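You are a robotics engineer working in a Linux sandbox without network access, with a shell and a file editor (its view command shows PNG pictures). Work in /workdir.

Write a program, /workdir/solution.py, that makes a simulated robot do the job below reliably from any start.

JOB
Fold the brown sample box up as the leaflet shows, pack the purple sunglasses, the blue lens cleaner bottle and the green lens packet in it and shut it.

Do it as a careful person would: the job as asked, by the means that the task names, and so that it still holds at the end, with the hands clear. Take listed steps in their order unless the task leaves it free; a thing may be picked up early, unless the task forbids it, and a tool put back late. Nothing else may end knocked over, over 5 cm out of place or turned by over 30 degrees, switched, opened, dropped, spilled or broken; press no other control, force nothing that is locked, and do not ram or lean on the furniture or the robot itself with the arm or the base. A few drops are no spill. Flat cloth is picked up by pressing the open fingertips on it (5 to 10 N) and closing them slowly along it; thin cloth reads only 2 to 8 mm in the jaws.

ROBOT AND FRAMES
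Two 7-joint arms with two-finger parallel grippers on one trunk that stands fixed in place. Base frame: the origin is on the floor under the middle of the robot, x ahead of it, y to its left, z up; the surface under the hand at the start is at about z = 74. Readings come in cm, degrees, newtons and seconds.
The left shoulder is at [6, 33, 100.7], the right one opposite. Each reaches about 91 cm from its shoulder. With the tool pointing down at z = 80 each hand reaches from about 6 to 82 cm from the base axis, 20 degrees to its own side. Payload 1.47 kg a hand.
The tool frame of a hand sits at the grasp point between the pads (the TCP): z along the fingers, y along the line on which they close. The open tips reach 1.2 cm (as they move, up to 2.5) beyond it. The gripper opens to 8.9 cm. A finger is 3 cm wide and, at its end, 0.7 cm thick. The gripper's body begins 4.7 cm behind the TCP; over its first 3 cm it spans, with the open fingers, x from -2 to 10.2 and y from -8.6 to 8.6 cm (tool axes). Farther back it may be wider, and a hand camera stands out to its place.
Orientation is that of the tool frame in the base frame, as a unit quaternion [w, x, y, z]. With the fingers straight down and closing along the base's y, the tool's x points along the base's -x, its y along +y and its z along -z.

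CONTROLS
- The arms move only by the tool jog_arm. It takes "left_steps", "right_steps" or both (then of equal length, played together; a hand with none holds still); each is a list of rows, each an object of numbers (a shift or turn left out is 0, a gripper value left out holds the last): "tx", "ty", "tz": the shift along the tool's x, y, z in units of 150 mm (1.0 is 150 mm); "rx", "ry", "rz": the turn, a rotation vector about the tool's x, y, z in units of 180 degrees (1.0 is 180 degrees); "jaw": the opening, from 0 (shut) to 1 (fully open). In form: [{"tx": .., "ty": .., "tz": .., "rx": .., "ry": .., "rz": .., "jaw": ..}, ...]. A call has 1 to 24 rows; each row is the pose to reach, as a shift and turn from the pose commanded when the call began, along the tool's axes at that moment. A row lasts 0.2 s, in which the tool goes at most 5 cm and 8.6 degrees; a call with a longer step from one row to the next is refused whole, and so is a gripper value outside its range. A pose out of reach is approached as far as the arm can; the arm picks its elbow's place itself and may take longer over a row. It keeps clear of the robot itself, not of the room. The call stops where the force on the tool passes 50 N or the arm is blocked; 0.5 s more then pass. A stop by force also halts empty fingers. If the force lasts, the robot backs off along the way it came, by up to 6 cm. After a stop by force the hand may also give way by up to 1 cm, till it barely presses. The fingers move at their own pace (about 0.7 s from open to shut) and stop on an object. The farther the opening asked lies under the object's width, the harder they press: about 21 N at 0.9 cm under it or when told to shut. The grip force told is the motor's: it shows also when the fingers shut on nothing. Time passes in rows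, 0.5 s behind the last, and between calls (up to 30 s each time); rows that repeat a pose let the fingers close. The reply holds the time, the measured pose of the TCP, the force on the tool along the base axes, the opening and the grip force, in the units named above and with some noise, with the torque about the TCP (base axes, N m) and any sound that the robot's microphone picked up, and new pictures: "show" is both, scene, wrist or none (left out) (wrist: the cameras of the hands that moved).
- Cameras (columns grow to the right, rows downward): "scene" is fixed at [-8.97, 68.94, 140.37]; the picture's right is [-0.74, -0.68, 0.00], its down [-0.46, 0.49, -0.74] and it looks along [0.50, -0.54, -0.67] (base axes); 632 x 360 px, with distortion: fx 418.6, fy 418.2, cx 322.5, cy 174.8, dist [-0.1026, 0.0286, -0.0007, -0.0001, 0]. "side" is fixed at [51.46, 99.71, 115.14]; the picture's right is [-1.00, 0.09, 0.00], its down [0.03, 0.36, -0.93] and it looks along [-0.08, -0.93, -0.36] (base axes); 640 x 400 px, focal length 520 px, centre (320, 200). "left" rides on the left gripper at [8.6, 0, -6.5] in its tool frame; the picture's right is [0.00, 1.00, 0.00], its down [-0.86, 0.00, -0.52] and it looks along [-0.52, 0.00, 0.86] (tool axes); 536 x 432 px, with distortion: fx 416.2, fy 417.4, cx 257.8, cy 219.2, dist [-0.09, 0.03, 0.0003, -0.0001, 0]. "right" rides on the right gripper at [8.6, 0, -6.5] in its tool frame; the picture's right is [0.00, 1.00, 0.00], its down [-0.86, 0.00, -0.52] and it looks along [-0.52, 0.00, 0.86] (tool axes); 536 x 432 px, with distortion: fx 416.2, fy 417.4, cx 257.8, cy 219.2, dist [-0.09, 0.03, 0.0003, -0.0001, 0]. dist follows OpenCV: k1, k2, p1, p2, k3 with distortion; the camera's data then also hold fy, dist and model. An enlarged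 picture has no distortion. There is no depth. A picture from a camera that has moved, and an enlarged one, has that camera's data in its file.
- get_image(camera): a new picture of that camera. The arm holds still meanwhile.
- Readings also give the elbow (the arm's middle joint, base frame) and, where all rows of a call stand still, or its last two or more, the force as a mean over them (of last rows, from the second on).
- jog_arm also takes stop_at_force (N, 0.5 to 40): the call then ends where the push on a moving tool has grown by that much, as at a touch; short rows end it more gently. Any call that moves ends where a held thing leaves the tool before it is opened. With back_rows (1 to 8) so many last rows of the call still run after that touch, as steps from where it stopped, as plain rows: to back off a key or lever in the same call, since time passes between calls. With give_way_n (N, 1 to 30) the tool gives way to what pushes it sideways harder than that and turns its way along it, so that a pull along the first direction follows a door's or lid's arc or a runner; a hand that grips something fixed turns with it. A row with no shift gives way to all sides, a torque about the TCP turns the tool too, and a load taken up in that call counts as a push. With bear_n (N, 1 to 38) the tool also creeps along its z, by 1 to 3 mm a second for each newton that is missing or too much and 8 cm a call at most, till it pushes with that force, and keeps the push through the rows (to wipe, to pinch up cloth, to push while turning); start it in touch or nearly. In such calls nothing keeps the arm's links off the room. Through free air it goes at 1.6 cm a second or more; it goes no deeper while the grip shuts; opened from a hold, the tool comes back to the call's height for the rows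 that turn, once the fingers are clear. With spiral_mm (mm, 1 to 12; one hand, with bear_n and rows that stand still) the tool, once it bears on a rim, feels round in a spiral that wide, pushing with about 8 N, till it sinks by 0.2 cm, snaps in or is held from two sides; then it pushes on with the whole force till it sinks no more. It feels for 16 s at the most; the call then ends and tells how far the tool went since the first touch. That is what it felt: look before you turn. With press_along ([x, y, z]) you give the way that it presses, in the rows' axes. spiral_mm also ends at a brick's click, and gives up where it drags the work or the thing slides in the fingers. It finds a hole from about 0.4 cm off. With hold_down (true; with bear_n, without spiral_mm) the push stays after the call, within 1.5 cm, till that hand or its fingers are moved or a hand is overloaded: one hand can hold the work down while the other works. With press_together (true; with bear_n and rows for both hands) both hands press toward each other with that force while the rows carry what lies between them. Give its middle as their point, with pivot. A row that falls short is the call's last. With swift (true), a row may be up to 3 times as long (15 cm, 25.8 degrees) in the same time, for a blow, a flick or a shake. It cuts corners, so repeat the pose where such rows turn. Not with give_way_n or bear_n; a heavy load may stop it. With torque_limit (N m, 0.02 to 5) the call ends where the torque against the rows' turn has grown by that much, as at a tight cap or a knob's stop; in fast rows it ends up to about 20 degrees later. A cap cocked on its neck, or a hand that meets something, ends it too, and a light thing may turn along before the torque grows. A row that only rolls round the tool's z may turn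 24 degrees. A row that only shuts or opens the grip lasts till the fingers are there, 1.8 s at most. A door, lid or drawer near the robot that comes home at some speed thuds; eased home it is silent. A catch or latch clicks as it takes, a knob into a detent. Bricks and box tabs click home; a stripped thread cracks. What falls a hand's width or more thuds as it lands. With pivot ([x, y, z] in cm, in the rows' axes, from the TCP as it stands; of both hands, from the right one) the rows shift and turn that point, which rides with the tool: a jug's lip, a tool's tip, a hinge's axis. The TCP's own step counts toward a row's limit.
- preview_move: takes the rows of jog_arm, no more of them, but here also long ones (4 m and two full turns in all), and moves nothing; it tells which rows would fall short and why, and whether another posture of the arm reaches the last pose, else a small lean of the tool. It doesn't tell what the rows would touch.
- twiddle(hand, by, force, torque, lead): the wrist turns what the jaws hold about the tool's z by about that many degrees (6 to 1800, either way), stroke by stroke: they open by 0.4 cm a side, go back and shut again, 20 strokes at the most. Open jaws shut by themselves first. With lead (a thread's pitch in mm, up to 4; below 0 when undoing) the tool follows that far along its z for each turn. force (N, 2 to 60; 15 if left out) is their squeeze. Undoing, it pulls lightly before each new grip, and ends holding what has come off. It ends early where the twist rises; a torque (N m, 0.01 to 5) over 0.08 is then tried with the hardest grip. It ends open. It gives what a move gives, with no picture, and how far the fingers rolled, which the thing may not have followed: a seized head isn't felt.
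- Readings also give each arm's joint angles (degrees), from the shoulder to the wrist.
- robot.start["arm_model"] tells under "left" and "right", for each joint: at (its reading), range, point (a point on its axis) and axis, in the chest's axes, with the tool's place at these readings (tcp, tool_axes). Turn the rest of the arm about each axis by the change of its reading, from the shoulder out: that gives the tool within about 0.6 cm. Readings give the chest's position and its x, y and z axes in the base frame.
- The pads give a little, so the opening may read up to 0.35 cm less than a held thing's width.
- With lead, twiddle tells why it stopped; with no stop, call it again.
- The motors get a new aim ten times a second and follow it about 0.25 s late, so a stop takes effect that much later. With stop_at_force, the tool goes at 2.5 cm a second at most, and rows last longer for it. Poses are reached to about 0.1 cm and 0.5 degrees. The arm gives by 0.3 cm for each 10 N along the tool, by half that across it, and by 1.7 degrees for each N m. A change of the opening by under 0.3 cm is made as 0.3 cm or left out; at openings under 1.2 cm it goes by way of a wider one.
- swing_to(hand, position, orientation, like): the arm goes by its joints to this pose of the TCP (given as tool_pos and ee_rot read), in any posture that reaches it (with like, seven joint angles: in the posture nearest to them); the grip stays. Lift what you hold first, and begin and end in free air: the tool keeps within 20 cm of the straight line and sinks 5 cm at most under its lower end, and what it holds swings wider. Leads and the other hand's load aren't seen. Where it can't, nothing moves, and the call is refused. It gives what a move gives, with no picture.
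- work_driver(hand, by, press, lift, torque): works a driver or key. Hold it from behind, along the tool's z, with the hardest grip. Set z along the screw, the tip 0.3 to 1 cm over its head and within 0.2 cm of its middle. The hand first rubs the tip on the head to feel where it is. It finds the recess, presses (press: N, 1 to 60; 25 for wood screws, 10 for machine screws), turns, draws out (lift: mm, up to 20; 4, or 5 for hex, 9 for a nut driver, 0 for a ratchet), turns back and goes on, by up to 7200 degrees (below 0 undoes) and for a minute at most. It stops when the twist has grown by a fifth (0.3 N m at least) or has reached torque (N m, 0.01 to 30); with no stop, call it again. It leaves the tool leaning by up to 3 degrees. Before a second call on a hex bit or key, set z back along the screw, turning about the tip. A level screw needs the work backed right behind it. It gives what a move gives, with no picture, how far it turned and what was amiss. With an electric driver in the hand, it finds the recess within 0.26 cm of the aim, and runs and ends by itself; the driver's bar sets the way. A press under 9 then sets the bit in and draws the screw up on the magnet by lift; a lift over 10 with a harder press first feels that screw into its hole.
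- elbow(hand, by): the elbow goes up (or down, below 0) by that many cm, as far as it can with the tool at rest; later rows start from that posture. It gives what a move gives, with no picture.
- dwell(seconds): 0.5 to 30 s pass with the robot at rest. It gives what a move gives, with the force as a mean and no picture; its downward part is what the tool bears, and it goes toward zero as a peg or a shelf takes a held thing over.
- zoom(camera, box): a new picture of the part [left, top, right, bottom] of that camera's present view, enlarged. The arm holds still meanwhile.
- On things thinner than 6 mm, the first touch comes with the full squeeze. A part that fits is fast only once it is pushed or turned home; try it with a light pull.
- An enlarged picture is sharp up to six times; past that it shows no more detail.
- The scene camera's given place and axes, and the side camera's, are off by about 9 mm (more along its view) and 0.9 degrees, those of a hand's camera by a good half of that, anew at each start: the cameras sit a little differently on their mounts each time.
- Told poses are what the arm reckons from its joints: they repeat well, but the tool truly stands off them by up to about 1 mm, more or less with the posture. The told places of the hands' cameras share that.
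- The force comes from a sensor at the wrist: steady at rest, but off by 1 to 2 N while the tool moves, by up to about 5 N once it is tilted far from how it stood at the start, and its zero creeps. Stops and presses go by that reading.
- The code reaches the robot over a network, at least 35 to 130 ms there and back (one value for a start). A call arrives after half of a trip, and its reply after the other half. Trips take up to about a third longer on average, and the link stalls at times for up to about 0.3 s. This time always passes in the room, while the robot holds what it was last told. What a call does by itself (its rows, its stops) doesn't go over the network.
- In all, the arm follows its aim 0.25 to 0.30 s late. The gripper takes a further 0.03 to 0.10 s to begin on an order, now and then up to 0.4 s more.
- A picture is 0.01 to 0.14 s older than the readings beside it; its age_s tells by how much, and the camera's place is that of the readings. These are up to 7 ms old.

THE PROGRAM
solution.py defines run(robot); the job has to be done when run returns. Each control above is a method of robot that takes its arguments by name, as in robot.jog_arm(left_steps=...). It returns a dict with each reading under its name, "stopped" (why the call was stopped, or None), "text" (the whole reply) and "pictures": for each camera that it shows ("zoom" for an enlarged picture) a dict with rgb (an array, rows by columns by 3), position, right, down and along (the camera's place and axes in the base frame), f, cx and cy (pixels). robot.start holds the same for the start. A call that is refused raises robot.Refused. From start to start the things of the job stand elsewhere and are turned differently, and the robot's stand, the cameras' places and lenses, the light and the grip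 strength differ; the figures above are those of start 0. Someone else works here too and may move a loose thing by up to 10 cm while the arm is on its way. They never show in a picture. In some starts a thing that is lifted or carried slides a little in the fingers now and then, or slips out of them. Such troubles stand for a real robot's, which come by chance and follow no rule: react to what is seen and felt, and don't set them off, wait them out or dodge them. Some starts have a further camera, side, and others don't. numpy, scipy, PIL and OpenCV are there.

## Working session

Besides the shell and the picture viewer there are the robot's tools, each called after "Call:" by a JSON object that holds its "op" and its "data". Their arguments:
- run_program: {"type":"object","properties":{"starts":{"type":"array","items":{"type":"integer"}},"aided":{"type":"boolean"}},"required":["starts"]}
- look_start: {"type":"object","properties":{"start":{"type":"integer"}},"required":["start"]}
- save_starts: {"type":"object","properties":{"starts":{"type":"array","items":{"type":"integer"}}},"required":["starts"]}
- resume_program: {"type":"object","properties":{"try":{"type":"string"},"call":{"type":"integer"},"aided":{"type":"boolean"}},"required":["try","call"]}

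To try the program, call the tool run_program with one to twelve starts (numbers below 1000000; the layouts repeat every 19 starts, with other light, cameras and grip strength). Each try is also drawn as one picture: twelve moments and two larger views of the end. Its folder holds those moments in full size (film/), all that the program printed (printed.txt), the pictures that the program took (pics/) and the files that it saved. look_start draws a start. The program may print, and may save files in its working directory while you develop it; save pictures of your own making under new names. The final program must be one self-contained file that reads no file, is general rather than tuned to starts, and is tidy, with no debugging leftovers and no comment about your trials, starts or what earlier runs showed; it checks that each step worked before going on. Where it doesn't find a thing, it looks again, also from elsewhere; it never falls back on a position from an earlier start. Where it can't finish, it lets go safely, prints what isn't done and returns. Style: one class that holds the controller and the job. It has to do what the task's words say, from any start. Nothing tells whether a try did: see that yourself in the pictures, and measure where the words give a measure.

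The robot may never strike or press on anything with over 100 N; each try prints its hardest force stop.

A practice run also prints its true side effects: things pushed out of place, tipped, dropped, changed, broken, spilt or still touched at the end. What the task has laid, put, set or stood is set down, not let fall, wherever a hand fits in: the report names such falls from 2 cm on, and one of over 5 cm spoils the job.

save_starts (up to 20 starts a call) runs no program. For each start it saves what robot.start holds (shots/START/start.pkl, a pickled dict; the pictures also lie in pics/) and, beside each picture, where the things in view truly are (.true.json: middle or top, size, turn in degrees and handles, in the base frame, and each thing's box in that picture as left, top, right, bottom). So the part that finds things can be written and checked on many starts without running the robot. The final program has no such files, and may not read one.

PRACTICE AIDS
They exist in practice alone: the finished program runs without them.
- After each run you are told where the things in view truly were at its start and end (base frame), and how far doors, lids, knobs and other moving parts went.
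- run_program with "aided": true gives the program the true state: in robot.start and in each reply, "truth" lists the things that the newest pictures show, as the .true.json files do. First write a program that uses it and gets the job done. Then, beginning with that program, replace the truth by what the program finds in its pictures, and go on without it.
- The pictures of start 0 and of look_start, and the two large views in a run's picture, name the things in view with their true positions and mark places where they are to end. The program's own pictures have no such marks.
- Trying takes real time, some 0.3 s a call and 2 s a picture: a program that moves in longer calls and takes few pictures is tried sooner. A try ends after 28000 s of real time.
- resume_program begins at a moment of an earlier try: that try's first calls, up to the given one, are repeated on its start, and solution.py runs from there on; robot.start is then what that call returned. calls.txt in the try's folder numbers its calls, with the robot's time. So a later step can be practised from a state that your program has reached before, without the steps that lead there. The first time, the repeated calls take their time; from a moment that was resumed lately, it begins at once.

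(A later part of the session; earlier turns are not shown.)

```bash
cd /workdir && ls -la . src tools tmp | head -120 && wc -l src/*.py
```

```text
.:
total 128
drwxr-xr-x 11 agent agent  4096 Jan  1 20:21 .
drwxr-xr-x 22 root  root   4096 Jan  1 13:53 ..
drwxr-xr-x  2 agent agent  4096 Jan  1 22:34 __pycache__
drwxr-xr-x  2 agent agent  4096 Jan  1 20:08 dev
drwxr-xr-x  2 agent agent  4096 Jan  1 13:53 pics
drwxr-xr-x 65 agent agent  4096 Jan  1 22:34 runs
drwxr-xr-x 21 agent agent  4096 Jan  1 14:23 shots
-rw-r--r--  1 agent agent 73093 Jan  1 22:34 solution.py
drwxr-xr-x  2 agent agent  4096 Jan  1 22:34 src
drwxr-xr-x  3 agent agent  4096 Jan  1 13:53 start0
drwxr-xr-x  2 agent agent  4096 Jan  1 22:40 tmp
drwxr-xr-x  2 agent agent  4096 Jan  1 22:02 tools

src:
total 112
drwxr-xr-x  2 agent agent  4096 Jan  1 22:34 .
drwxr-xr-x 11 agent agent  4096 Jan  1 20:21 ..
-rw-r--r--  1 agent agent  2489 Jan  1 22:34 a_head.py
-rw-r--r--  1 agent agent  5590 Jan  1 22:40 b_model.py
-rw-r--r--  1 agent agent  9304 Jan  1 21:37 c_motion.py
-rw-r--r--  1 agent agent 11340 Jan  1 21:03 d_vision.py
-rw-r--r--  1 agent agent  4028 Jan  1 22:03 dbg.py
-rw-r--r--  1 agent agent  6854 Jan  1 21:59 e_place.py
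-rw-r--r--  1 agent agent 13745 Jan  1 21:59 f_tray.py
-rw-r--r--  1 agent agent  7429 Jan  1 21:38 g_lid.py
-rw-r--r--  1 agent agent  7974 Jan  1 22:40 h_pack.py
-rw-r--r--  1 agent agent  3666 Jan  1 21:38 i_shut.py
-rw-r--r--  1 agent agent    83 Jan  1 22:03 k_note.py
-rw-r--r--  1 agent agent   214 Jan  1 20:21 t1.py
-rw-r--r--  1 agent agent    80 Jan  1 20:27 t2.py
-rw-r--r--  1 agent agent   231 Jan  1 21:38 t3.py
-rw-r--r--  1 agent agent   695 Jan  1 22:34 t4.py

tmp:
total 10652
drwxr-xr-x  2 agent agent    4096 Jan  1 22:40 .
drwxr-xr-x 11 agent agent    4096 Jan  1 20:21 ..
-rw-r--r--  1 agent agent 1342415 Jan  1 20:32 a.png
-rw-r--r--  1 agent agent 3363810 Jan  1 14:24 b.png
-rw-r--r--  1 agent agent    1198 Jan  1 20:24 c1.py
-rw-r--r--  1 agent agent     568 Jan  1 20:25 c2.py
-rw-r--r--  1 agent agent     797 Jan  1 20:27 c3.py
-rw-r--r--  1 agent agent    1182 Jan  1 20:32 c4.py
-rw-r--r--  1 agent agent    1168 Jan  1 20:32 c5.py
-rw-r--r--  1 agent agent     443 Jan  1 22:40 g2.py
-rw-r--r--  1 agent agent     568 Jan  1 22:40 g3.py
-rw-r--r--  1 agent agent 2024048 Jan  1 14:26 leaf.png
-rw-r--r--  1 agent agent     410 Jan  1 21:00 o.py
-rw-r--r--  1 agent agent 2181526 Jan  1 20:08 out.pkl
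-rw-r--r--  1 agent agent     905 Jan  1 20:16 stat.py
-rw-r--r--  1 agent agent    1147 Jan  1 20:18 stat2.py
-rw-r--r--  1 agent agent  975091 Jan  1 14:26 top.png
-rw-r--r--  1 agent agent  957217 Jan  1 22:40 v.png

tools:
total 60
drwxr-xr-x  2 agent agent 4096 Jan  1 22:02 .
drwxr-xr-x 11 agent agent 4096 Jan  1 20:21 ..
-rwxr-xr-x  1 agent agent  114 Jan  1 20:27 b.sh
-rw-r--r--  1 agent agent 1099 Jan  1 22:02 goods.py
-rw-r--r--  1 agent agent 2262 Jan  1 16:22 kin.py
-rwxr-xr-x  1 agent agent   83 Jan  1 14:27 mk.sh
-rw-r--r--  1 agent agent 3119 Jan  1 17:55 mock.py
-rw-r--r--  1 agent agent 4348 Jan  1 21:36 mock2.py
-rw-r--r--  1 agent agent  757 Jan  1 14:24 mont.py
-rw-r--r--  1 agent agent 1289 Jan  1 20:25 off.py
-rw-r--r--  1 agent agent  708 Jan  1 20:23 pics.py
-rw-r--r--  1 agent agent  428 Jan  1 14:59 rect.py
-rw-r--r--  1 agent agent  509 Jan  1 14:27 show.py
-rw-r--r--  1 agent agent  994 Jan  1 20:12 topview.py
   81 src/a_head.py
  115 src/b_model.py
  190 src/c_motion.py
  196 src/d_vision.py
   53 src/dbg.py
  108 src/e_place.py
  256 src/f_tray.py
  134 src/g_lid.py
  144 src/h_pack.py
   61 src/i_shut.py
    6 src/k_note.py
    5 src/t1.py
    2 src/t2.py
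    4 src/t3.py
   12 src/t4.py
 1367 total
```

```bash
cd /workdir && cat src/a_head.py src/b_model.py
```

```text
"""Fold the sample box, pack the sunglasses, the bottle and the packet, and shut the lid.

Lengths are in cm and angles in degrees. The box frame has its origin on the table under the
middle of the box's floor, X toward the right side wall, Y toward the lid and Z up.
A pose is (position, rotation, jaw opening); None keeps the value last commanded.
"""
import re
from collections import namedtuple

import cv2
import numpy as np
from scipy.spatial.transform import Rotation

X, Y, Z = np.eye(3)
HANDS = ('left', 'right')
SIDE_OF = {'left': -1, 'right': 1}
OTHER = {'left': 'right', 'right': 'left'}
FULL_OPEN = 8.88
TABLE_HEIGHT = 74.0
FINGER = np.array([(x * sx, y, -depth) for sx in (-1, 1) for x, y, first in ((1.5, 0, 0), (1.5, 0.6, 0), (0.75, 1.28, 0.9))
                   for depth in np.arange(first, 4.3, 0.3)])


def vec(*values):
    return np.array(values, float)


def sin(angle):
    return np.sin(np.radians(angle))


def cos(angle):
    return np.cos(np.radians(angle))


def unit(v):
    return v / np.linalg.norm(v)


def wrap(angle, period=360):
    return (angle + period / 2) % period - period / 2


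def azimuth(direction):
    return float(np.degrees(np.arctan2(direction[1], direction[0])))


def turn(axis, angle):
    return Rotation.from_rotvec(unit(axis) * np.radians(angle)).as_matrix()


def tool(along, camera):
    """Tool axes with the fingers pointing along one direction and the camera toward another."""
    z = unit(along)
    x = unit(camera - z * (camera @ z))
    return np.stack([x, np.cross(z, x), z], 1)


def down(camera, toward=None, lean=0):
    """Tool axes for fingers that point down, with the hand leaning toward a direction."""
    upright = tool(-Z, camera)
    return turn(np.cross(Z, toward), lean) @ upright if lean else upright


def reach(opening):
    """How far the fingertips stand beyond the TCP."""
    return float(np.interp(opening, [0, 0.81, 1.79, 3.61, 5.29, 7.08, FULL_OPEN],
                           [2.48, 2.54, 2.56, 2.48, 2.27, 1.89, 1.22]))


def tip(rotation, direction, opening=0):
    """The corner or edge of the fingertips, in tool axes, that stands out most in a direction."""
    x, y, _ = np.sign(np.round(direction @ rotation, 1))
    return vec(1.5 * x, (opening / 2 + 0.6) * y, reach(opening))


def girth(rotation, direction):
    """How far the shut fingers stand out from their axis in a direction."""
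    x, y, _ = np.abs(direction @ rotation)
    return max(1.5 * x + 0.6 * y, 0.75 * x + 1.28 * y)


def mirrored(*points):
    return list(points) + [(-x, y) for x, y in points[::-1]]


def blank():
    """The flat blank: {panel: (parent, a point of its crease, direction away from it, outline)}."""
    panels = {
        'floor': (None, (0, 0), (0, 1), mirrored((9.12, -7.4), (9.12, 7.4))),
        'front': ('floor', (0, -7.4), (0, -1), mirrored((9.2, -7.4), (9.2, -11.93))),
        'rim': ('front', (0, -11.93), (0, -1), mirrored((8.8, -11.93), (8.8, -12.63))),
        'inner': ('rim', (0, -12.63), (0, -1), mirrored((8.83, -12.63), (8.58, -17.1))),
        'back': ('floor', (0, 7.4), (0, 1), mirrored((9.2, 7.4), (9.2, 11.92))),
        'lid': ('back', (0, 11.92), (0, 1), mirrored((8.7, 11.92), (8.7, 25.69))),
        'flap': ('lid', (0, 25.69), (0, 1), mirrored((8.2, 25.69), (7.05, 29.35)))}
    side = [(9.12, -7.1), (13.65, -7.1), (13.65, 7.1), (9.12, 7.1)]
    wing = [(8.7, 12.4), (10.0, 12.9), (11.3, 14.5), (12.36, 16.55), (12.36, 23.7), (8.7, 25.0)]
    for hand, sx in SIDE_OF.items():
        panels[f'{hand} side'] = ('floor', (9.12 * sx, 0), (sx, 0), [(x * sx, y) for x, y in side])
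        panels[f'{hand} wing'] = ('lid', (8.7 * sx, 0), (sx, 0), [(x * sx, y) for x, y in wing])
        for end, sy, length in (('front', -1, 13.0), ('back', 1, 12.27)):
            ear = [(9.42, 7.1), (13.45, 7.1), (13.45, length - 1.9), (12.42, length), (9.42, length)]
            panels[f'{hand} {end} ear'] = (f'{hand} side', (0, 7.1 * sy), (0, sy), [(x * sx, y * sy) for x, y in ear])
    return panels


PANELS = blank()
CARD = 0.3
CARD_TINT = vec(0.45, 0.23)

# hues, strength: its tint. parts: (from, to, width) along its length. heights: between which that outline holds.
# grips: where along its length it may be held. place, way: where its middle goes in the box and how its length runs.
Good = namedtuple('Good', 'hues strength dark parts heights grips place way has_cap')
GOODS = {
    'sunglasses': Good((65, 140), 0.25, True, [(-6.6, -0.8, 4.1), (0.8, 6.6, 4.1)], (2, 2), (3.6, -3.6), vec(0, -2.7, 0), X, False),
    'bottle': Good((190, 222), 0.25, False, [(-4.7, 2.4, 3.2), (0.8, 2.4, 3.2), (2.4, 4.7, 1.9)], (0.6, 2), (0.5,), vec(-2.7, 4.5, 0), X, True),
    'packet': Good((232, 290), 0.09, False, [(-3.1, 3.1, 4.8)], (0.3, 1.8), (-1.6,), vec(4.75, 3.05, 0), Y, False)}


def along_outline(outline, spacing=0.5):
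    """Points along a panel's edges, clear of its corners, and the edges' directions there."""
    points, directions = [], []
    for start, end in zip(outline, outline[1:] + outline[:1]):
        start, edge = vec(*start, 0), vec(*end, 0) - vec(*start, 0)
        length = np.linalg.norm(edge)
        for distance in np.arange(0.4, length - 0.35, spacing):
            points.append(start + edge * distance / length)
            directions.append(edge / length)
    return np.array(points), np.array(directions)


EDGES = {name: along_outline(panel[3]) for name, panel in PANELS.items()}


def fold(box):
    """For each panel the rotation and shift that take it from the flat blank into the room."""
    placed = {}
    for name, (parent, point, outward, _) in PANELS.items():
        if parent is None:
            placed[name] = turn(Z, box['yaw']), vec(box['x'], box['y'], box['z'])
        else:
            rotation, shift = placed[parent]
            crease, bend = vec(*point, CARD / 2), turn(np.cross(vec(*outward, 0), Z), box[name])
            placed[name] = rotation @ bend, shift + rotation @ (crease - bend @ crease)
    return placed


def corners(box):
    """For each panel the corners of both of its faces in the room."""
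    return {name: np.array([(x, y, z) for z in (0, CARD) for x, y in PANELS[name][3]]) @ rotation.T + shift
            for name, (rotation, shift) in fold(box).items()}


def on_lid(back, lid=0, distance=0):
    """A point this far along the lid's middle, in the box frame, the lid's direction and its inner normal."""
    along = vec(0, cos(back + lid), sin(back + lid))
    return vec(0, 7.4 + 4.52 * cos(back), 0.15 + 4.52 * sin(back)) + distance * along, along, np.cross(X, along)


def footprint(good):
    """The corners of the rectangles that one of the goods covers, its length along X."""
    return [np.array([(x, y * width / 2, 0) for x in (start, end) for y in (-1, 1)]) for start, end, width in good.parts]


def draw(shape, polygons):
    """A mask of the convex hulls of these sets of pixel positions."""
    mask = np.zeros(shape, np.uint8)
    for polygon in polygons:
        hull = cv2.convexHull(np.round(np.clip(polygon, -4000, 4000) * 16).astype(np.int32))
        cv2.fillConvexPoly(mask, hull, 1, shift=4)
    return mask


def sample(image, pixels):
    """The image at a two-dimensional array of pixel positions; zero outside of it."""
    pixels = np.clip(pixels, -9, 9999).astype(np.float32)
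    return cv2.remap(image, pixels[..., 0], pixels[..., 1], cv2.INTER_LINEAR)


def tint(rgb):
    """Red over blue and red over green, as logarithms, which shade and exposure leave alone."""
    red, green, blue = np.moveaxis(np.log(cv2.GaussianBlur(rgb, (0, 0), 1.0) + 2), -1, 0)
    return np.stack([red - blue, red - green], -1)


def coloured(view, good):
    """A mask of the pixels that have the colour of one of the goods."""
    first, second = np.moveaxis(view['tints'], -1, 0)
    hue = np.degrees(np.arctan2(second, first)) % 360
    return view['lit'] * ((hue > good.hues[0]) & (hue < good.hues[1]) & (np.hypot(first, second) > good.strength))


CELL = 0.5
GRID = np.stack(np.meshgrid(np.arange(5, 95, CELL), np.arange(-40, 75, CELL), [0.0], indexing='ij'), -1)[:, :, 0]
```

```bash
cd /workdir && cat src/h_pack.py
```

```text
    # ---------------------------------------------------------------- packing

    def find(self, view, good):
        """Where a view shows one of the goods: its middle on the table's plane and the way its length runs."""
        own = coloured(view, good)
        plain = np.linalg.norm(view['tints'], axis=2) < (0.45 if good.dark else 0.25)
        filling = plain * (1 - view['lit'] if good.dark else view['lit'] * (1 - view['table']))
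        evidence = np.maximum(own, 0.65 * filling) - 0.3
        floor = Z * (self.box['z'] + 0.4)
        density = sample(cv2.blur(own, (5, 5)), self.project(view, GRID + floor + Z * good.heights[1]))
        density *= (np.abs(GRID[..., 0] - self.table_edge - 23) < 24) & (GRID[..., 1] < 50)
        _, most, _, (column, row) = cv2.minMaxLoc(cv2.GaussianBlur(density, (0, 0), 3 / CELL))
        if most < 0.012:
            return None
        offsets = np.arange(-130, 131) / 10
        patch = GRID[row, column] + np.stack(np.meshgrid(offsets, offsets, [0.0], indexing='ij'), -1)[:, :, 0]
        plan = np.min([sample(evidence, self.project(view, patch + floor + Z * height)) for height in good.heights], 0)
        plan = cv2.GaussianBlur(plan, (0, 0), 2)

        def match(yaw):
            shape = sum(draw((161, 161), [part @ turn(Z, yaw).T[:, 1::-1] * 10 + 80]) for part in footprint(good))
            _, score, _, (j, i) = cv2.minMaxLoc(cv2.matchTemplate(plan, np.float32(shape / shape.sum()), cv2.TM_CCORR))
            return score, yaw, i + 80, j + 80

        yaw = max(map(match, range(0, 360, 10)))[1]
        score, yaw, i, j = max(map(match, range(yaw - 7, yaw + 8)))
        self.score = score, most
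        return (patch[i, j] + Z * self.box['z'], turn(Z, yaw) @ X) if score > 0.12 else None

    def locate(self, name, guess=None):
        """Find one of the goods and end hovering over it. Returns its middle, its direction and the last view."""
        good = GOODS[name]
        for lookout in (None, (45, -22), (54, -14), (42, -4), (50, -25)):
            if lookout:
                self.swing('right', (vec(*lookout, self.box['z'] + 41), down(-Y), FULL_OPEN))
                guess = self.find(self.look('right'), good)
            for _ in range(3):
                if guess is None:
                    break
                middle, along = guess
                camera = along * np.sign(along @ vec(cos(35), -sin(35), 0))
                self.swing('right', (middle + 3.5 * camera + 19 * Z, down(camera), FULL_OPEN))
                view = self.look('right')
                guess = self.find(view, good)
                self.seen(name, guess)
                if guess and np.linalg.norm(guess[0] - middle) < 1.5 and abs(guess[1] @ camera) > cos(10):
                    return guess[0], guess[1] * (1 if good.has_cap else np.sign(guess[1] @ camera)), view
        raise RuntimeError(f'the {name} could not be found')

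    def seat(self, good):
        """Where one of the goods belongs: its middle and its direction."""
        origin, axes = self.frame()
        return origin + axes @ good.place, axes @ good.way

    def misplacement(self, good, middle, along):
        """How far the ends of one of the goods are from where they belong."""
        place, way = self.seat(good)
        return max(np.linalg.norm(middle - place + end * (along - way)) for end in (good.parts[0][0], good.parts[-1][1]))

    def plan_grip(self, good, middle, along, view):
        """The hand's places, each (x, y, azimuth of its camera), for taking one of the goods and for leaving it."""
        def room(grip):
            across = np.cross(Z, along) * (good.parts[0][2] / 2 + 1.3)
            points = [[middle + (grip + step) * along + side * across + 1.5 * Z for step in np.linspace(-1.5, 1.5, 7)]
                      for side in (-1.15, -1, 1, 1.15)]
            return sample(view['card'] + view['table'], self.project(view, np.array(points))).mean()

        grip, sign = max(good.grips, key=room), np.sign(along @ self.aim['right'][1][:, 0])
        return [vec(*(point + grip * direction)[:2], azimuth(sign * direction)) for point, direction in ((middle, along), self.seat(good))]

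    def over(self, good, place, height, opening=None):
        """The right hand's pose at a place, with the fingertips this high over the table."""
        height += self.box['z'] + reach(opening or good.parts[0][2])
        return vec(*place[:2], height), down(turn(Z, place[2]) @ X), opening

    def take(self, good, place):
        """Grip one of the goods low down. Returns the fingertips' height, or None if it is not held."""
        width = good.parts[0][2]
        if not self.go('right', *[self.over(good, place, height, width + 1.1) for height in (14, 5.5)]):
            level = self.touch('right', self.over(good, place, -0.6, width + 1.1)) - 0.6
            if level < 1.1:
                self.go('right', self.over(good, place, level + 0.3))
                self.go('right', (None, None, 0))
                self.note('gripped', level, self.opening('right'), self.state['right_grasp_force'])
                if abs(self.opening('right') - width) < 0.9:
                    return level + 0.3
        self.note('not taken')
        return None

    def set_down(self, good, place, level):
        """Lower what is held until it rests. Returns whether that was at about the expected level."""
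        short = self.touch('right', self.over(good, place, level - 1))
        self.note('set down', short - 1, self.opening('right'))
        return short < 2.3

    def carry(self, good, start, end, level):
        """Carry what is held round the lid and over the side wall, and set it down; back again if it does not fit."""
        onward = self.frame()[1] @ Y
        beside = start + onward * ((end - start) @ onward) + Z * (end - start)
        route = [self.over(good, place, 7.5) for place in (*np.linspace(start, beside, 3), end)]
        if self.go('right', self.over(good, start, level + 0.5), *route, step=3, carrying=True):
            return
        self.note('carried', self.opening('right'))
        if self.opening('right') > 1 and not self.set_down(good, end, level - 0.2):
            if not self.go('right', *route[::-1], step=3, carrying=True):
                self.set_down(good, start, level)

    def watch_box(self):
        """With the left hand out of the way, make sure that the box stands where it is thought to."""
        def stand_off():
            self.travel('left', self.pose(vec(-25, 2, 26), down(-X), opening=FULL_OPEN))

        before = dict(self.box)
        stand_off()
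        if self.fit([self.look('left')], dict(x=0.3, y=0.3, yaw=0.6), (8, 4)) < 0.7:
            self.box = before
            self.inspect()
            stand_off()

    def pack(self, name, packed=False):
        """Bring one of the goods to its place in the box. Returns whether it had to be moved."""
        good = GOODS[name]
        for attempt in range(7):
            self.watch_box()
            middle, along, view = self.locate(name, self.seat(good) if packed or attempt else None)
            self.note('misplaced', self.misplacement(good, middle, along))
            if self.misplacement(good, middle, along) < 0.6 + 0.07 * attempt + 0.2 * packed:
                return attempt > 0
            start, end = self.plan_grip(good, middle, along, view)
            level = self.take(good, start)
            if level is not None:
                self.carry(good, start, end, level)
            self.go('right', (None, None, good.parts[0][2] + 0.8))
            self.lift('right', by=self.box['z'] + 19 - self.measured('right')[0][2])
        raise RuntimeError(f'the {name} could not be put into the box')

    def pack_goods(self):
        for name in GOODS:
            self.pack(name)
        for _ in range(3):
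            if not any([self.pack(name, packed=True) for name in GOODS]):
                return
        raise RuntimeError('the goods do not lie side by side in the box')
```

```bash
cd /workdir && cat src/c_motion.py src/d_vision.py
```

```text
class BoxJob:
    """The controller of both arms and the job itself."""

    def __init__(self, robot):
        self.robot = robot
        self.state = dict(robot.start)
        self.arms = robot.start.get('arm_model')
        self.aim = {hand: self.measured(hand) for hand in HANDS}
        self.box = dict(x=0.0, y=0.0, z=TABLE_HEIGHT, yaw=-90.0, **dict.fromkeys(PANELS, 0.0))
        self.mount = {hand: np.zeros(6) for hand in HANDS}
        self.table_tint = {}
        self.table_edge = self.room_ahead = self.work = None
        self.locked = set()
        self.clicks = 0

    # ---------------------------------------------------------------- arms

    def call(self, control, **arguments):
        reply = getattr(self.robot, control)(**arguments)
        self.state.update(reply)
        for line in reply['text'].splitlines():
            if line.startswith('heard'):
                self.clicks += line.count('click')
        return reply

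    def measured(self, hand):
        w, x, y, z = self.state[hand + '_ee_rot']
        return vec(*self.state[hand + '_tool_pos']), Rotation.from_quat([x, y, z, w]).as_matrix()

    def opening(self, hand):
        return self.state[hand + '_width']

    def force(self, hand):
        return vec(*self.state[hand + '_contact_force'])

    def settle(self, *hands):
        """Count later moves from where the hands truly are."""
        for hand in hands:
            self.aim[hand] = self.measured(hand)

    def wait(self, seconds):
        self.call('dwell', seconds=seconds)

    def kinematics(self, hand, joints):
        """The tool's place and axes, and the Jacobian per degree, at these joint angles."""
        arm = self.arms[hand]
        rotation, shift = np.eye(3), np.zeros(3)
        points, axes = [], []
        for point, axis, at, angle in zip(arm['point'], arm['axis'], arm['at'], joints):
            points.append(rotation @ point + shift)
            axes.append(rotation @ axis)
            joint = turn(vec(*axis), angle - at)
            shift = shift + rotation @ (point - joint @ point)
            rotation = rotation @ joint
        tcp = rotation @ arm['tcp'] + shift
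        jacobian = np.radians(np.vstack([np.cross(axes, tcp - points).T, 20 * np.transpose(axes)]))
        return tcp + self.state['chest position'], rotation @ np.transpose(arm['tool_axes']), jacobian

    def posture(self, hand, position, rotation):
        """Joint angles for a pose with the elbow straight above the line from shoulder to wrist."""
        arm = self.arms[hand]
        low, high = np.transpose(arm['range'])
        wrist = position - 25 * rotation[:, 2] - arm['point'][0] - self.state['chest position']
        heading = np.degrees(np.arctan2(wrist[1], wrist[0])) * arm['axis'][0][2]
        found = []
        for roll in (-120, 0, 120):
            joints = vec(heading, 10, 0, 120, 0, 50, roll)
            for _ in range(60):
                tcp, axes, jacobian = self.kinematics(hand, joints)
                error = np.r_[position - tcp, 20 * Rotation.from_matrix(rotation @ axes.T).as_rotvec()]
                if np.abs(error).max() < 0.01:
                    break
                jacobian[:, 2] = 0
                change = jacobian.T @ np.linalg.solve(jacobian @ jacobian.T + 1e-3 * np.eye(6), error)
                joints = np.clip(joints + change * min(1, 15 / np.abs(change).max()), low, high)
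            found.append((100 * np.abs(error).max() + abs(joints[4]) + 0.1 * abs(joints[6]), joints.tolist()))
        return min(found)[1]

    def swing(self, hand, pose):
        """Go through free air by the joints, into a well-behaved posture."""
        position, rotation, opening = pose
        x, y, z, w = Rotation.from_matrix(rotation).as_quat().tolist()
        reply = self.call('swing_to', hand=hand, position=position.tolist(), orientation=[w, x, y, z],
                          like=self.posture(hand, position, rotation))
        self.settle(hand)
        if reply['stopped']:
            raise RuntimeError(f'the {hand} arm was stopped on its way')
        if opening is not None and abs(opening - self.opening(hand)) > 0.3:
            self.move({hand: [(None, None, opening)]})

    def rows(self, paths, step):
        """Cut the hands' paths, which are played together, into steps that fit in a row."""
        rows = {hand: [] for hand in paths}
        last = dict(self.aim)
        for index in range(max(map(len, paths.values()))):
            legs, count = {}, 1
            for hand, path in paths.items():
                position, rotation, opening = path[min(index, len(path) - 1)]
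                shift = np.zeros(3) if position is None else position - last[hand][0]
                twist = np.zeros(3) if rotation is None else Rotation.from_matrix(last[hand][1].T @ rotation).as_rotvec()
                legs[hand] = shift, twist, opening
                count = max(count, np.linalg.norm(shift) / step, np.degrees(np.linalg.norm(twist)) / 7.5)
            count = int(np.ceil(count - 1e-6))
            for hand, (shift, twist, opening) in legs.items():
                position, rotation = last[hand]
                for part in np.arange(1, count + 1) / count:
                    last[hand] = position + shift * part, rotation @ Rotation.from_rotvec(twist * part).as_matrix()
                    rows[hand].append((*last[hand], opening))
        return rows

    def steps(self, hand, rows):
        """Rows in the form that jog_arm takes."""
        origin, axes = self.aim[hand]
        steps = []
        for position, rotation, opening in rows:
            values = np.r_[axes.T @ (position - origin) / 15, Rotation.from_matrix(axes.T @ rotation).as_rotvec() / np.pi]
            steps.append(dict(zip(('tx', 'ty', 'tz', 'rx', 'ry', 'rz'), values.tolist())))
            if opening is not None:
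                steps[-1]['jaw'] = float(np.clip(opening / FULL_OPEN, 0, 1))
        return steps

    def move(self, paths, step=4.0, carrying=False, **options):
        """Play {hand: poses}. Returns why the robot stopped early, or None.

        Card that springs off a finger stops the robot like a dropped thing; unless carrying, it goes on.
        """
        rows = self.rows(paths, step)
        done, total, restarts = 0, len(next(iter(rows.values()))), 0
        while done < total:
            reply = self.call('jog_arm', **options,
                              **{hand + '_steps': self.steps(hand, rows[hand][done:done + 24]) for hand in rows})
            stopped = reply['stopped']
            if not (stopped or 'bear_n' in options or 'short' in reply['text']):
                self.aim.update({hand: rows[hand][:done + 24][-1][:2] for hand in rows})
                done += 24
                continue
            self.settle(*rows)
            row = re.search(r'row (\d+)', stopped or '')
            if row and 'held thing' in stopped and not carrying and restarts < 3:
                done, restarts = done + int(row.group(1)) - 1, restarts + 1
            elif stopped:
                return stopped
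            else:
                done += 24
            if done < total:
                lead = self.rows({hand: [rows[hand][done]] for hand in rows}, step)
                rows = {hand: lead[hand] + rows[hand][done + 1:] for hand in rows}
                done, total = 0, len(next(iter(rows.values())))
        return None

    def go(self, hand, *poses, **options):
        return self.move({hand: poses}, **options)

    def travel(self, hand, pose):
        """Go to a pose through free air: straight if no joint has far to turn, else by the joints."""
        if np.abs(vec(*self.posture(hand, *pose[:2])) - self.state[hand + '_joint angles']).max() > 110:
            self.swing(hand, pose)
        else:
            self.go(hand, pose)

    def frame(self):
        """The origin and axes of the box frame."""
        return vec(self.box['x'], self.box['y'], self.box['z']), turn(Z, self.box['yaw'])

    def pose(self, point, rotation, offset=None, opening=0):
        """The pose that brings a point of the tool, by default the tips' middle, to a point of the box frame."""
        origin, axes = self.frame()
        offset = reach(opening) * Z if offset is None else offset
        return origin + axes @ (point - rotation @ offset), axes @ rotation, opening

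    def touch(self, hand, pose, force=2.5):
        """Move gently toward a pose until something is felt. Returns how far short of it the hand stopped."""
        self.settle(hand)
        self.go(hand, pose, step=0.3, stop_at_force=force)
        return float(np.linalg.norm(self.measured(hand)[0] - pose[0]))

    def felt(self, hand, zero):
        """The force on a hand in the box frame, less an earlier reading."""
        return self.frame()[1].T @ (self.force(hand) - zero)

    def bear(self, hand, force, shift=0):
        """Press straight down with this force and keep pressing until the hand is moved again."""
        position, rotation = self.aim[hand]
        self.go(hand, *[(position + shift, None, None)] * 4, bear_n=force, hold_down=True, press_along=(-rotation[2]).tolist())

    def lift(self, *hands, by=9):
        self.move({hand: [(self.measured(hand)[0] + Z * height, None, None) for height in (0.3, by)] for hand in hands})
        self.settle(*hands)

    # ---------------------------------------------------------------- eyes

    def look(self, hand):
        """A picture from a hand's camera, undistorted, with masks of card and of bare table."""
        picture = self.call('get_image', camera=hand)['pictures'][hand]
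        lens = np.array([[picture['f'], 0, picture['cx']], [0, picture.get('fy', picture['f']), picture['cy']], [0, 0, 1]])
        rgb = picture['rgb'].astype(np.float32)
        if picture.get('dist') is not None:
            rgb = cv2.undistort(rgb, lens, vec(*picture['dist']))
        tints = tint(rgb)
        lit = cv2.blur(rgb.max(2), (3, 3)) > 62
        if hand not in self.table_tint:
            self.table_tint[hand] = self.commonest_tint(tints[lit])
        tints -= self.table_tint[hand]
        brown = tints @ CARD_TINT / (CARD_TINT @ CARD_TINT)
        other = np.abs(tints @ unit(vec(-CARD_TINT[1], CARD_TINT[0])))
        card = lit & (brown > 0.5) & (brown < 2) & (other < 0.15)
        table = lit & (np.abs(brown - 0.1) < 0.35) & (other < 0.035)
        if table.any():
            table &= rgb[..., 1] < min(245, 1.4 * np.median(rgb[table, 1]))
        return dict(hand=hand, lens=lens, rgb=rgb, tints=tints, position=vec(*picture['position']),
                    axes=np.array([picture['right'], picture['down'], picture['along']]).T,
                    lit=lit.astype(np.float32), card=card.astype(np.float32), table=table.astype(np.float32))

    @staticmethod
    def commonest_tint(tints):
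        """The table's tint: the commonest one in the less brown half of a wide view."""
        tints = tints[tints[:, 0] <= np.median(tints[:, 0]) + 0.05]
        counts, first, second = np.histogram2d(*tints.T, bins=120, range=[(-0.6, 0.6)] * 2)
        i, j = np.unravel_index(cv2.GaussianBlur(counts, (0, 0), 1.2).argmax(), counts.shape)
        return vec(first[i], second[j]) + 0.005

    def camera(self, view):
        """The place and axes of a view's camera, corrected for how it sits on its mount."""
        mount = self.mount[view['hand']]
        return (view['position'] + view['axes'] @ mount[:3],
                view['axes'] @ Rotation.from_rotvec(mount[3:], degrees=True).as_matrix())

    def project(self, view, points):
        position, axes = self.camera(view)
        local = (points - position) @ axes @ view['lens'].T
        return local[..., :2] / np.maximum(local[..., 2:], 0.5)

    def silhouette(self, view, box, scale=1):
        panels = list(corners(box).values())
        pixels = (self.project(view, np.concatenate(panels)) + 0.5) / scale - 0.5
        shape = tuple(size // scale for size in view['card'].shape)
        return draw(shape, np.split(pixels, np.cumsum([len(panel) for panel in panels])[:-1]))

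    def overlap(self, views, box):
        """How much card, less bare table, the views show where the box is supposed to be."""
        total = 0
        for view in views:
            if 'coarse' not in view:
                rows, columns = view['card'].shape
                view['coarse'] = cv2.resize(view['card'] - view['table'], (columns // 4, rows // 4),
                                            interpolation=cv2.INTER_AREA)
            total += float((self.silhouette(view, box, 4) * view['coarse']).sum())
        return total

    def align(self, views, box, strides):
        """Climb to the best overlap by changing the given values, in ever smaller strides."""
        best = self.overlap(views, box)
        for part in (1, 0.5, 0.25):
            for _ in range(12):
                before = best
                for key, stride in strides.items():
                    for change in (stride * part, -stride * part):
                        trial = {**box, key: box[key] + change}
                        score = self.overlap(views, trial)
                        if score > best + 3:
                            box, best = trial, score
                            break
                if best == before:
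                    break
        return box, best

    def outline(self, view):
        """Points of the card that should stand out against the table, with their outward normals."""
        mask = self.silhouette(view, self.box).astype(np.float32)
        names, points, pixels, normals = [], [], [], []
        for name, (rotation, shift) in fold(self.box).items():
            flat, directions = EDGES[name]
            faces = np.array([flat, flat + CARD * Z])
            seen = self.project(view, faces @ rotation.T + shift)
            run = self.project(view, (flat + 0.1 * directions) @ rotation.T + shift) - seen[0]
            across = run[:, ::-1] * (1, -1) / (np.linalg.norm(run, axis=1, keepdims=True) + 1e-9)
            for normal in (across, -across):
                outer = (seen * normal).sum(2).argmax(0), np.arange(len(flat))
                probe = sample(mask, seen[outer][:, None] + normal[:, None] * vec(-5, -2, 2, 4, 7)[:, None])
                keep = (probe[:, :2].min(1) > 0.5) & (probe[:, 2:].max(1) < 0.5)
                keep &= ((seen[outer] > 8) & (seen[outer] < vec(*mask.shape[::-1]) - 8)).all(1)
                names += [name] * int(keep.sum())
                points.append(faces[outer][keep])
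                pixels.append(seen[outer][keep])
                normals.append(normal[keep])
        return np.array(names), np.concatenate(points), np.concatenate(pixels), np.concatenate(normals)

    def match_edges(self, view, search):
        """Look across the expected outline for the step from card to table, this many pixels each way."""
        names, points, pixels, normals = self.outline(view)
        if not len(names):
            return None
        offsets = np.arange(-search - 6, search + 7)
        lines = pixels[:, None] + normals[:, None] * offsets[:, None]
        card, table, rgb = (sample(view[key], lines) for key in ('card', 'table', 'rgb'))
        middles, rows = np.arange(6, len(offsets) - 6), np.arange(len(names))[:, None]
        inside = card[:, middles[:, None] - np.arange(1, 6)].mean(2)
        outside = table[:, middles[:, None] + np.arange(1, 6)].mean(2)
        quality = np.minimum(inside, outside)
        best = (inside + outside - 0.3 * np.abs(offsets[middles]) / search).argmax(1)
        window = rgb[rows, middles[best][:, None] + np.arange(-5, 6)]
        chroma = window[..., 0] - window[..., 2] * (window[:, -2:, 0].sum(1) / (window[:, -2:, 2].sum(1) + 1))[:, None]
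        covered = np.clip(chroma / np.maximum(chroma[:, :3].mean(1, keepdims=True), 1), 0, 1)
        shift = offsets[middles][best] + covered[:, 3:9].sum(1) - 2.5
        found = quality[rows[:, 0], best] > 0.65
        wrong = ~found & ((table[:, 6 + search - 3] > 0.5) | (card[:, 6 + search + 4] > 0.5) & (table.max(1) > 0.5))
        return dict(view=view, names=names[found], points=points[found], normals=normals[found],
                    targets=(pixels + normals * shift[:, None])[found], wrong=names[wrong])

    def misses(self, matches):
        """How many pixels each matched edge point is from where the model has it."""
        placed = fold(self.box)
        errors = []
        for match in matches:
            points = np.zeros_like(match['points'])
            for name in set(match['names']):
                chosen = match['names'] == name
                points[chosen] = match['points'][chosen] @ placed[name][0].T + placed[name][1]
            errors.append(((self.project(match['view'], points) - match['targets']) * match['normals']).sum(1))
        return np.concatenate(errors)

    def fit(self, views, spread, searches=(14, 6, 3), calibrate=False):
        """Fit the values named in spread, which tells how far off each may be, to the card's edges.

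        With calibrate, the cameras' mounts are fitted too. Returns the share of edges that agree.
        """
        hands = sorted({view['hand'] for view in views}) if calibrate else []
        prior = vec(*[self.box[key] for key in spread], *[0] * 6 * len(hands))
        sigma = vec(*spread.values(), *[0.5, 0.5, 0.5, 0.6, 0.6, 0.6] * len(hands))
        values = np.concatenate([prior[:len(spread)], *[self.mount[hand] for hand in hands]])

        def errors(trial):
            self.box.update(zip(spread, trial.tolist()))
            self.mount.update(zip(hands, trial[len(spread):].reshape(-1, 6)))
            return self.misses(matches)

        for search in searches:
            matches = [match for match in (self.match_edges(view, search) for view in views) if match]
            if sum(len(match['names']) for match in matches) < 12:
                return 0.0
            for _ in range(3):
                now = errors(values)
                slopes = np.array([(errors(values + nudge) - now) * 100 for nudge in np.diag(sigma / 100)]).T
                weights = 0.5 / (1 + (now / (0.4 * search)) ** 2)
                values = values - sigma * np.linalg.solve(slopes.T @ (slopes * weights[:, None]) + np.eye(len(values)),
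                                                          slopes.T @ (now * weights) + (values - prior) / sigma)
            now = errors(values)
        return float((np.abs(now) < 2.5).sum() / (len(now) + sum(len(match['wrong']) for match in matches)))

    def top_view(self, views, key):
        """Where on the table's plane any of the views has this mask set."""
        return np.max([sample(view[key], self.project(view, GRID + Z * self.box['z'])) for view in views], 0) > 0.5

    def covered(self, views):
        """The share of card among the card and bare table that the views show where the box should be."""
        masks = [self.silhouette(view, self.box) > 0 for view in views]
        card, table = (sum(float(view[key][mask].sum()) for view, mask in zip(views, masks)) for key in ('card', 'table'))
        return card / (card + table + 1)

    def track(self, views, fresh=()):
        """Find the box near where it was, and the panels named as fresh at whatever angle they stand."""
        before = self.box
        loose = [name for name in PANELS if name in fresh or before[name] and name not in self.locked]
        for stride in (0.5, 4):
            box, _ = self.align(views, before, dict(x=stride, y=stride, yaw=2 * stride))
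            for name in fresh:
                box = max(({**box, name: angle} for angle in range(0, 131, 10)),
                          key=lambda trial: self.overlap(views, trial) - 0.1 * abs(trial[name] - before[name]))
            self.box = dict(self.align(views, box, dict(x=0.5, y=0.5, yaw=1, **dict.fromkeys(loose, 8)))[0])
            if self.fit(views, dict(x=1, y=1, yaw=2, **dict.fromkeys(loose, 8))) > 0.75:
                return True
        self.box = before
        return False

    def inspect(self, *fresh):
        """Look at the box from above with both hands, and from farther off if it is not where it was."""
        for point in (vec(13, 4, 24), vec(22, 4, 38), vec(17, -2, 34)):
            for hand in sorted(HANDS, key=lambda hand: -SIDE_OF[hand] * (self.box['y'] - self.aim[hand][0][1])):
                sx = SIDE_OF[hand]
                self.travel(hand, self.pose(point * (sx, 1, 1), down(sx * X), opening=FULL_OPEN))
            self.settle(*HANDS)
            if self.track([self.look(hand) for hand in HANDS], fresh):
                return
        raise RuntimeError('the box was lost from sight')
```

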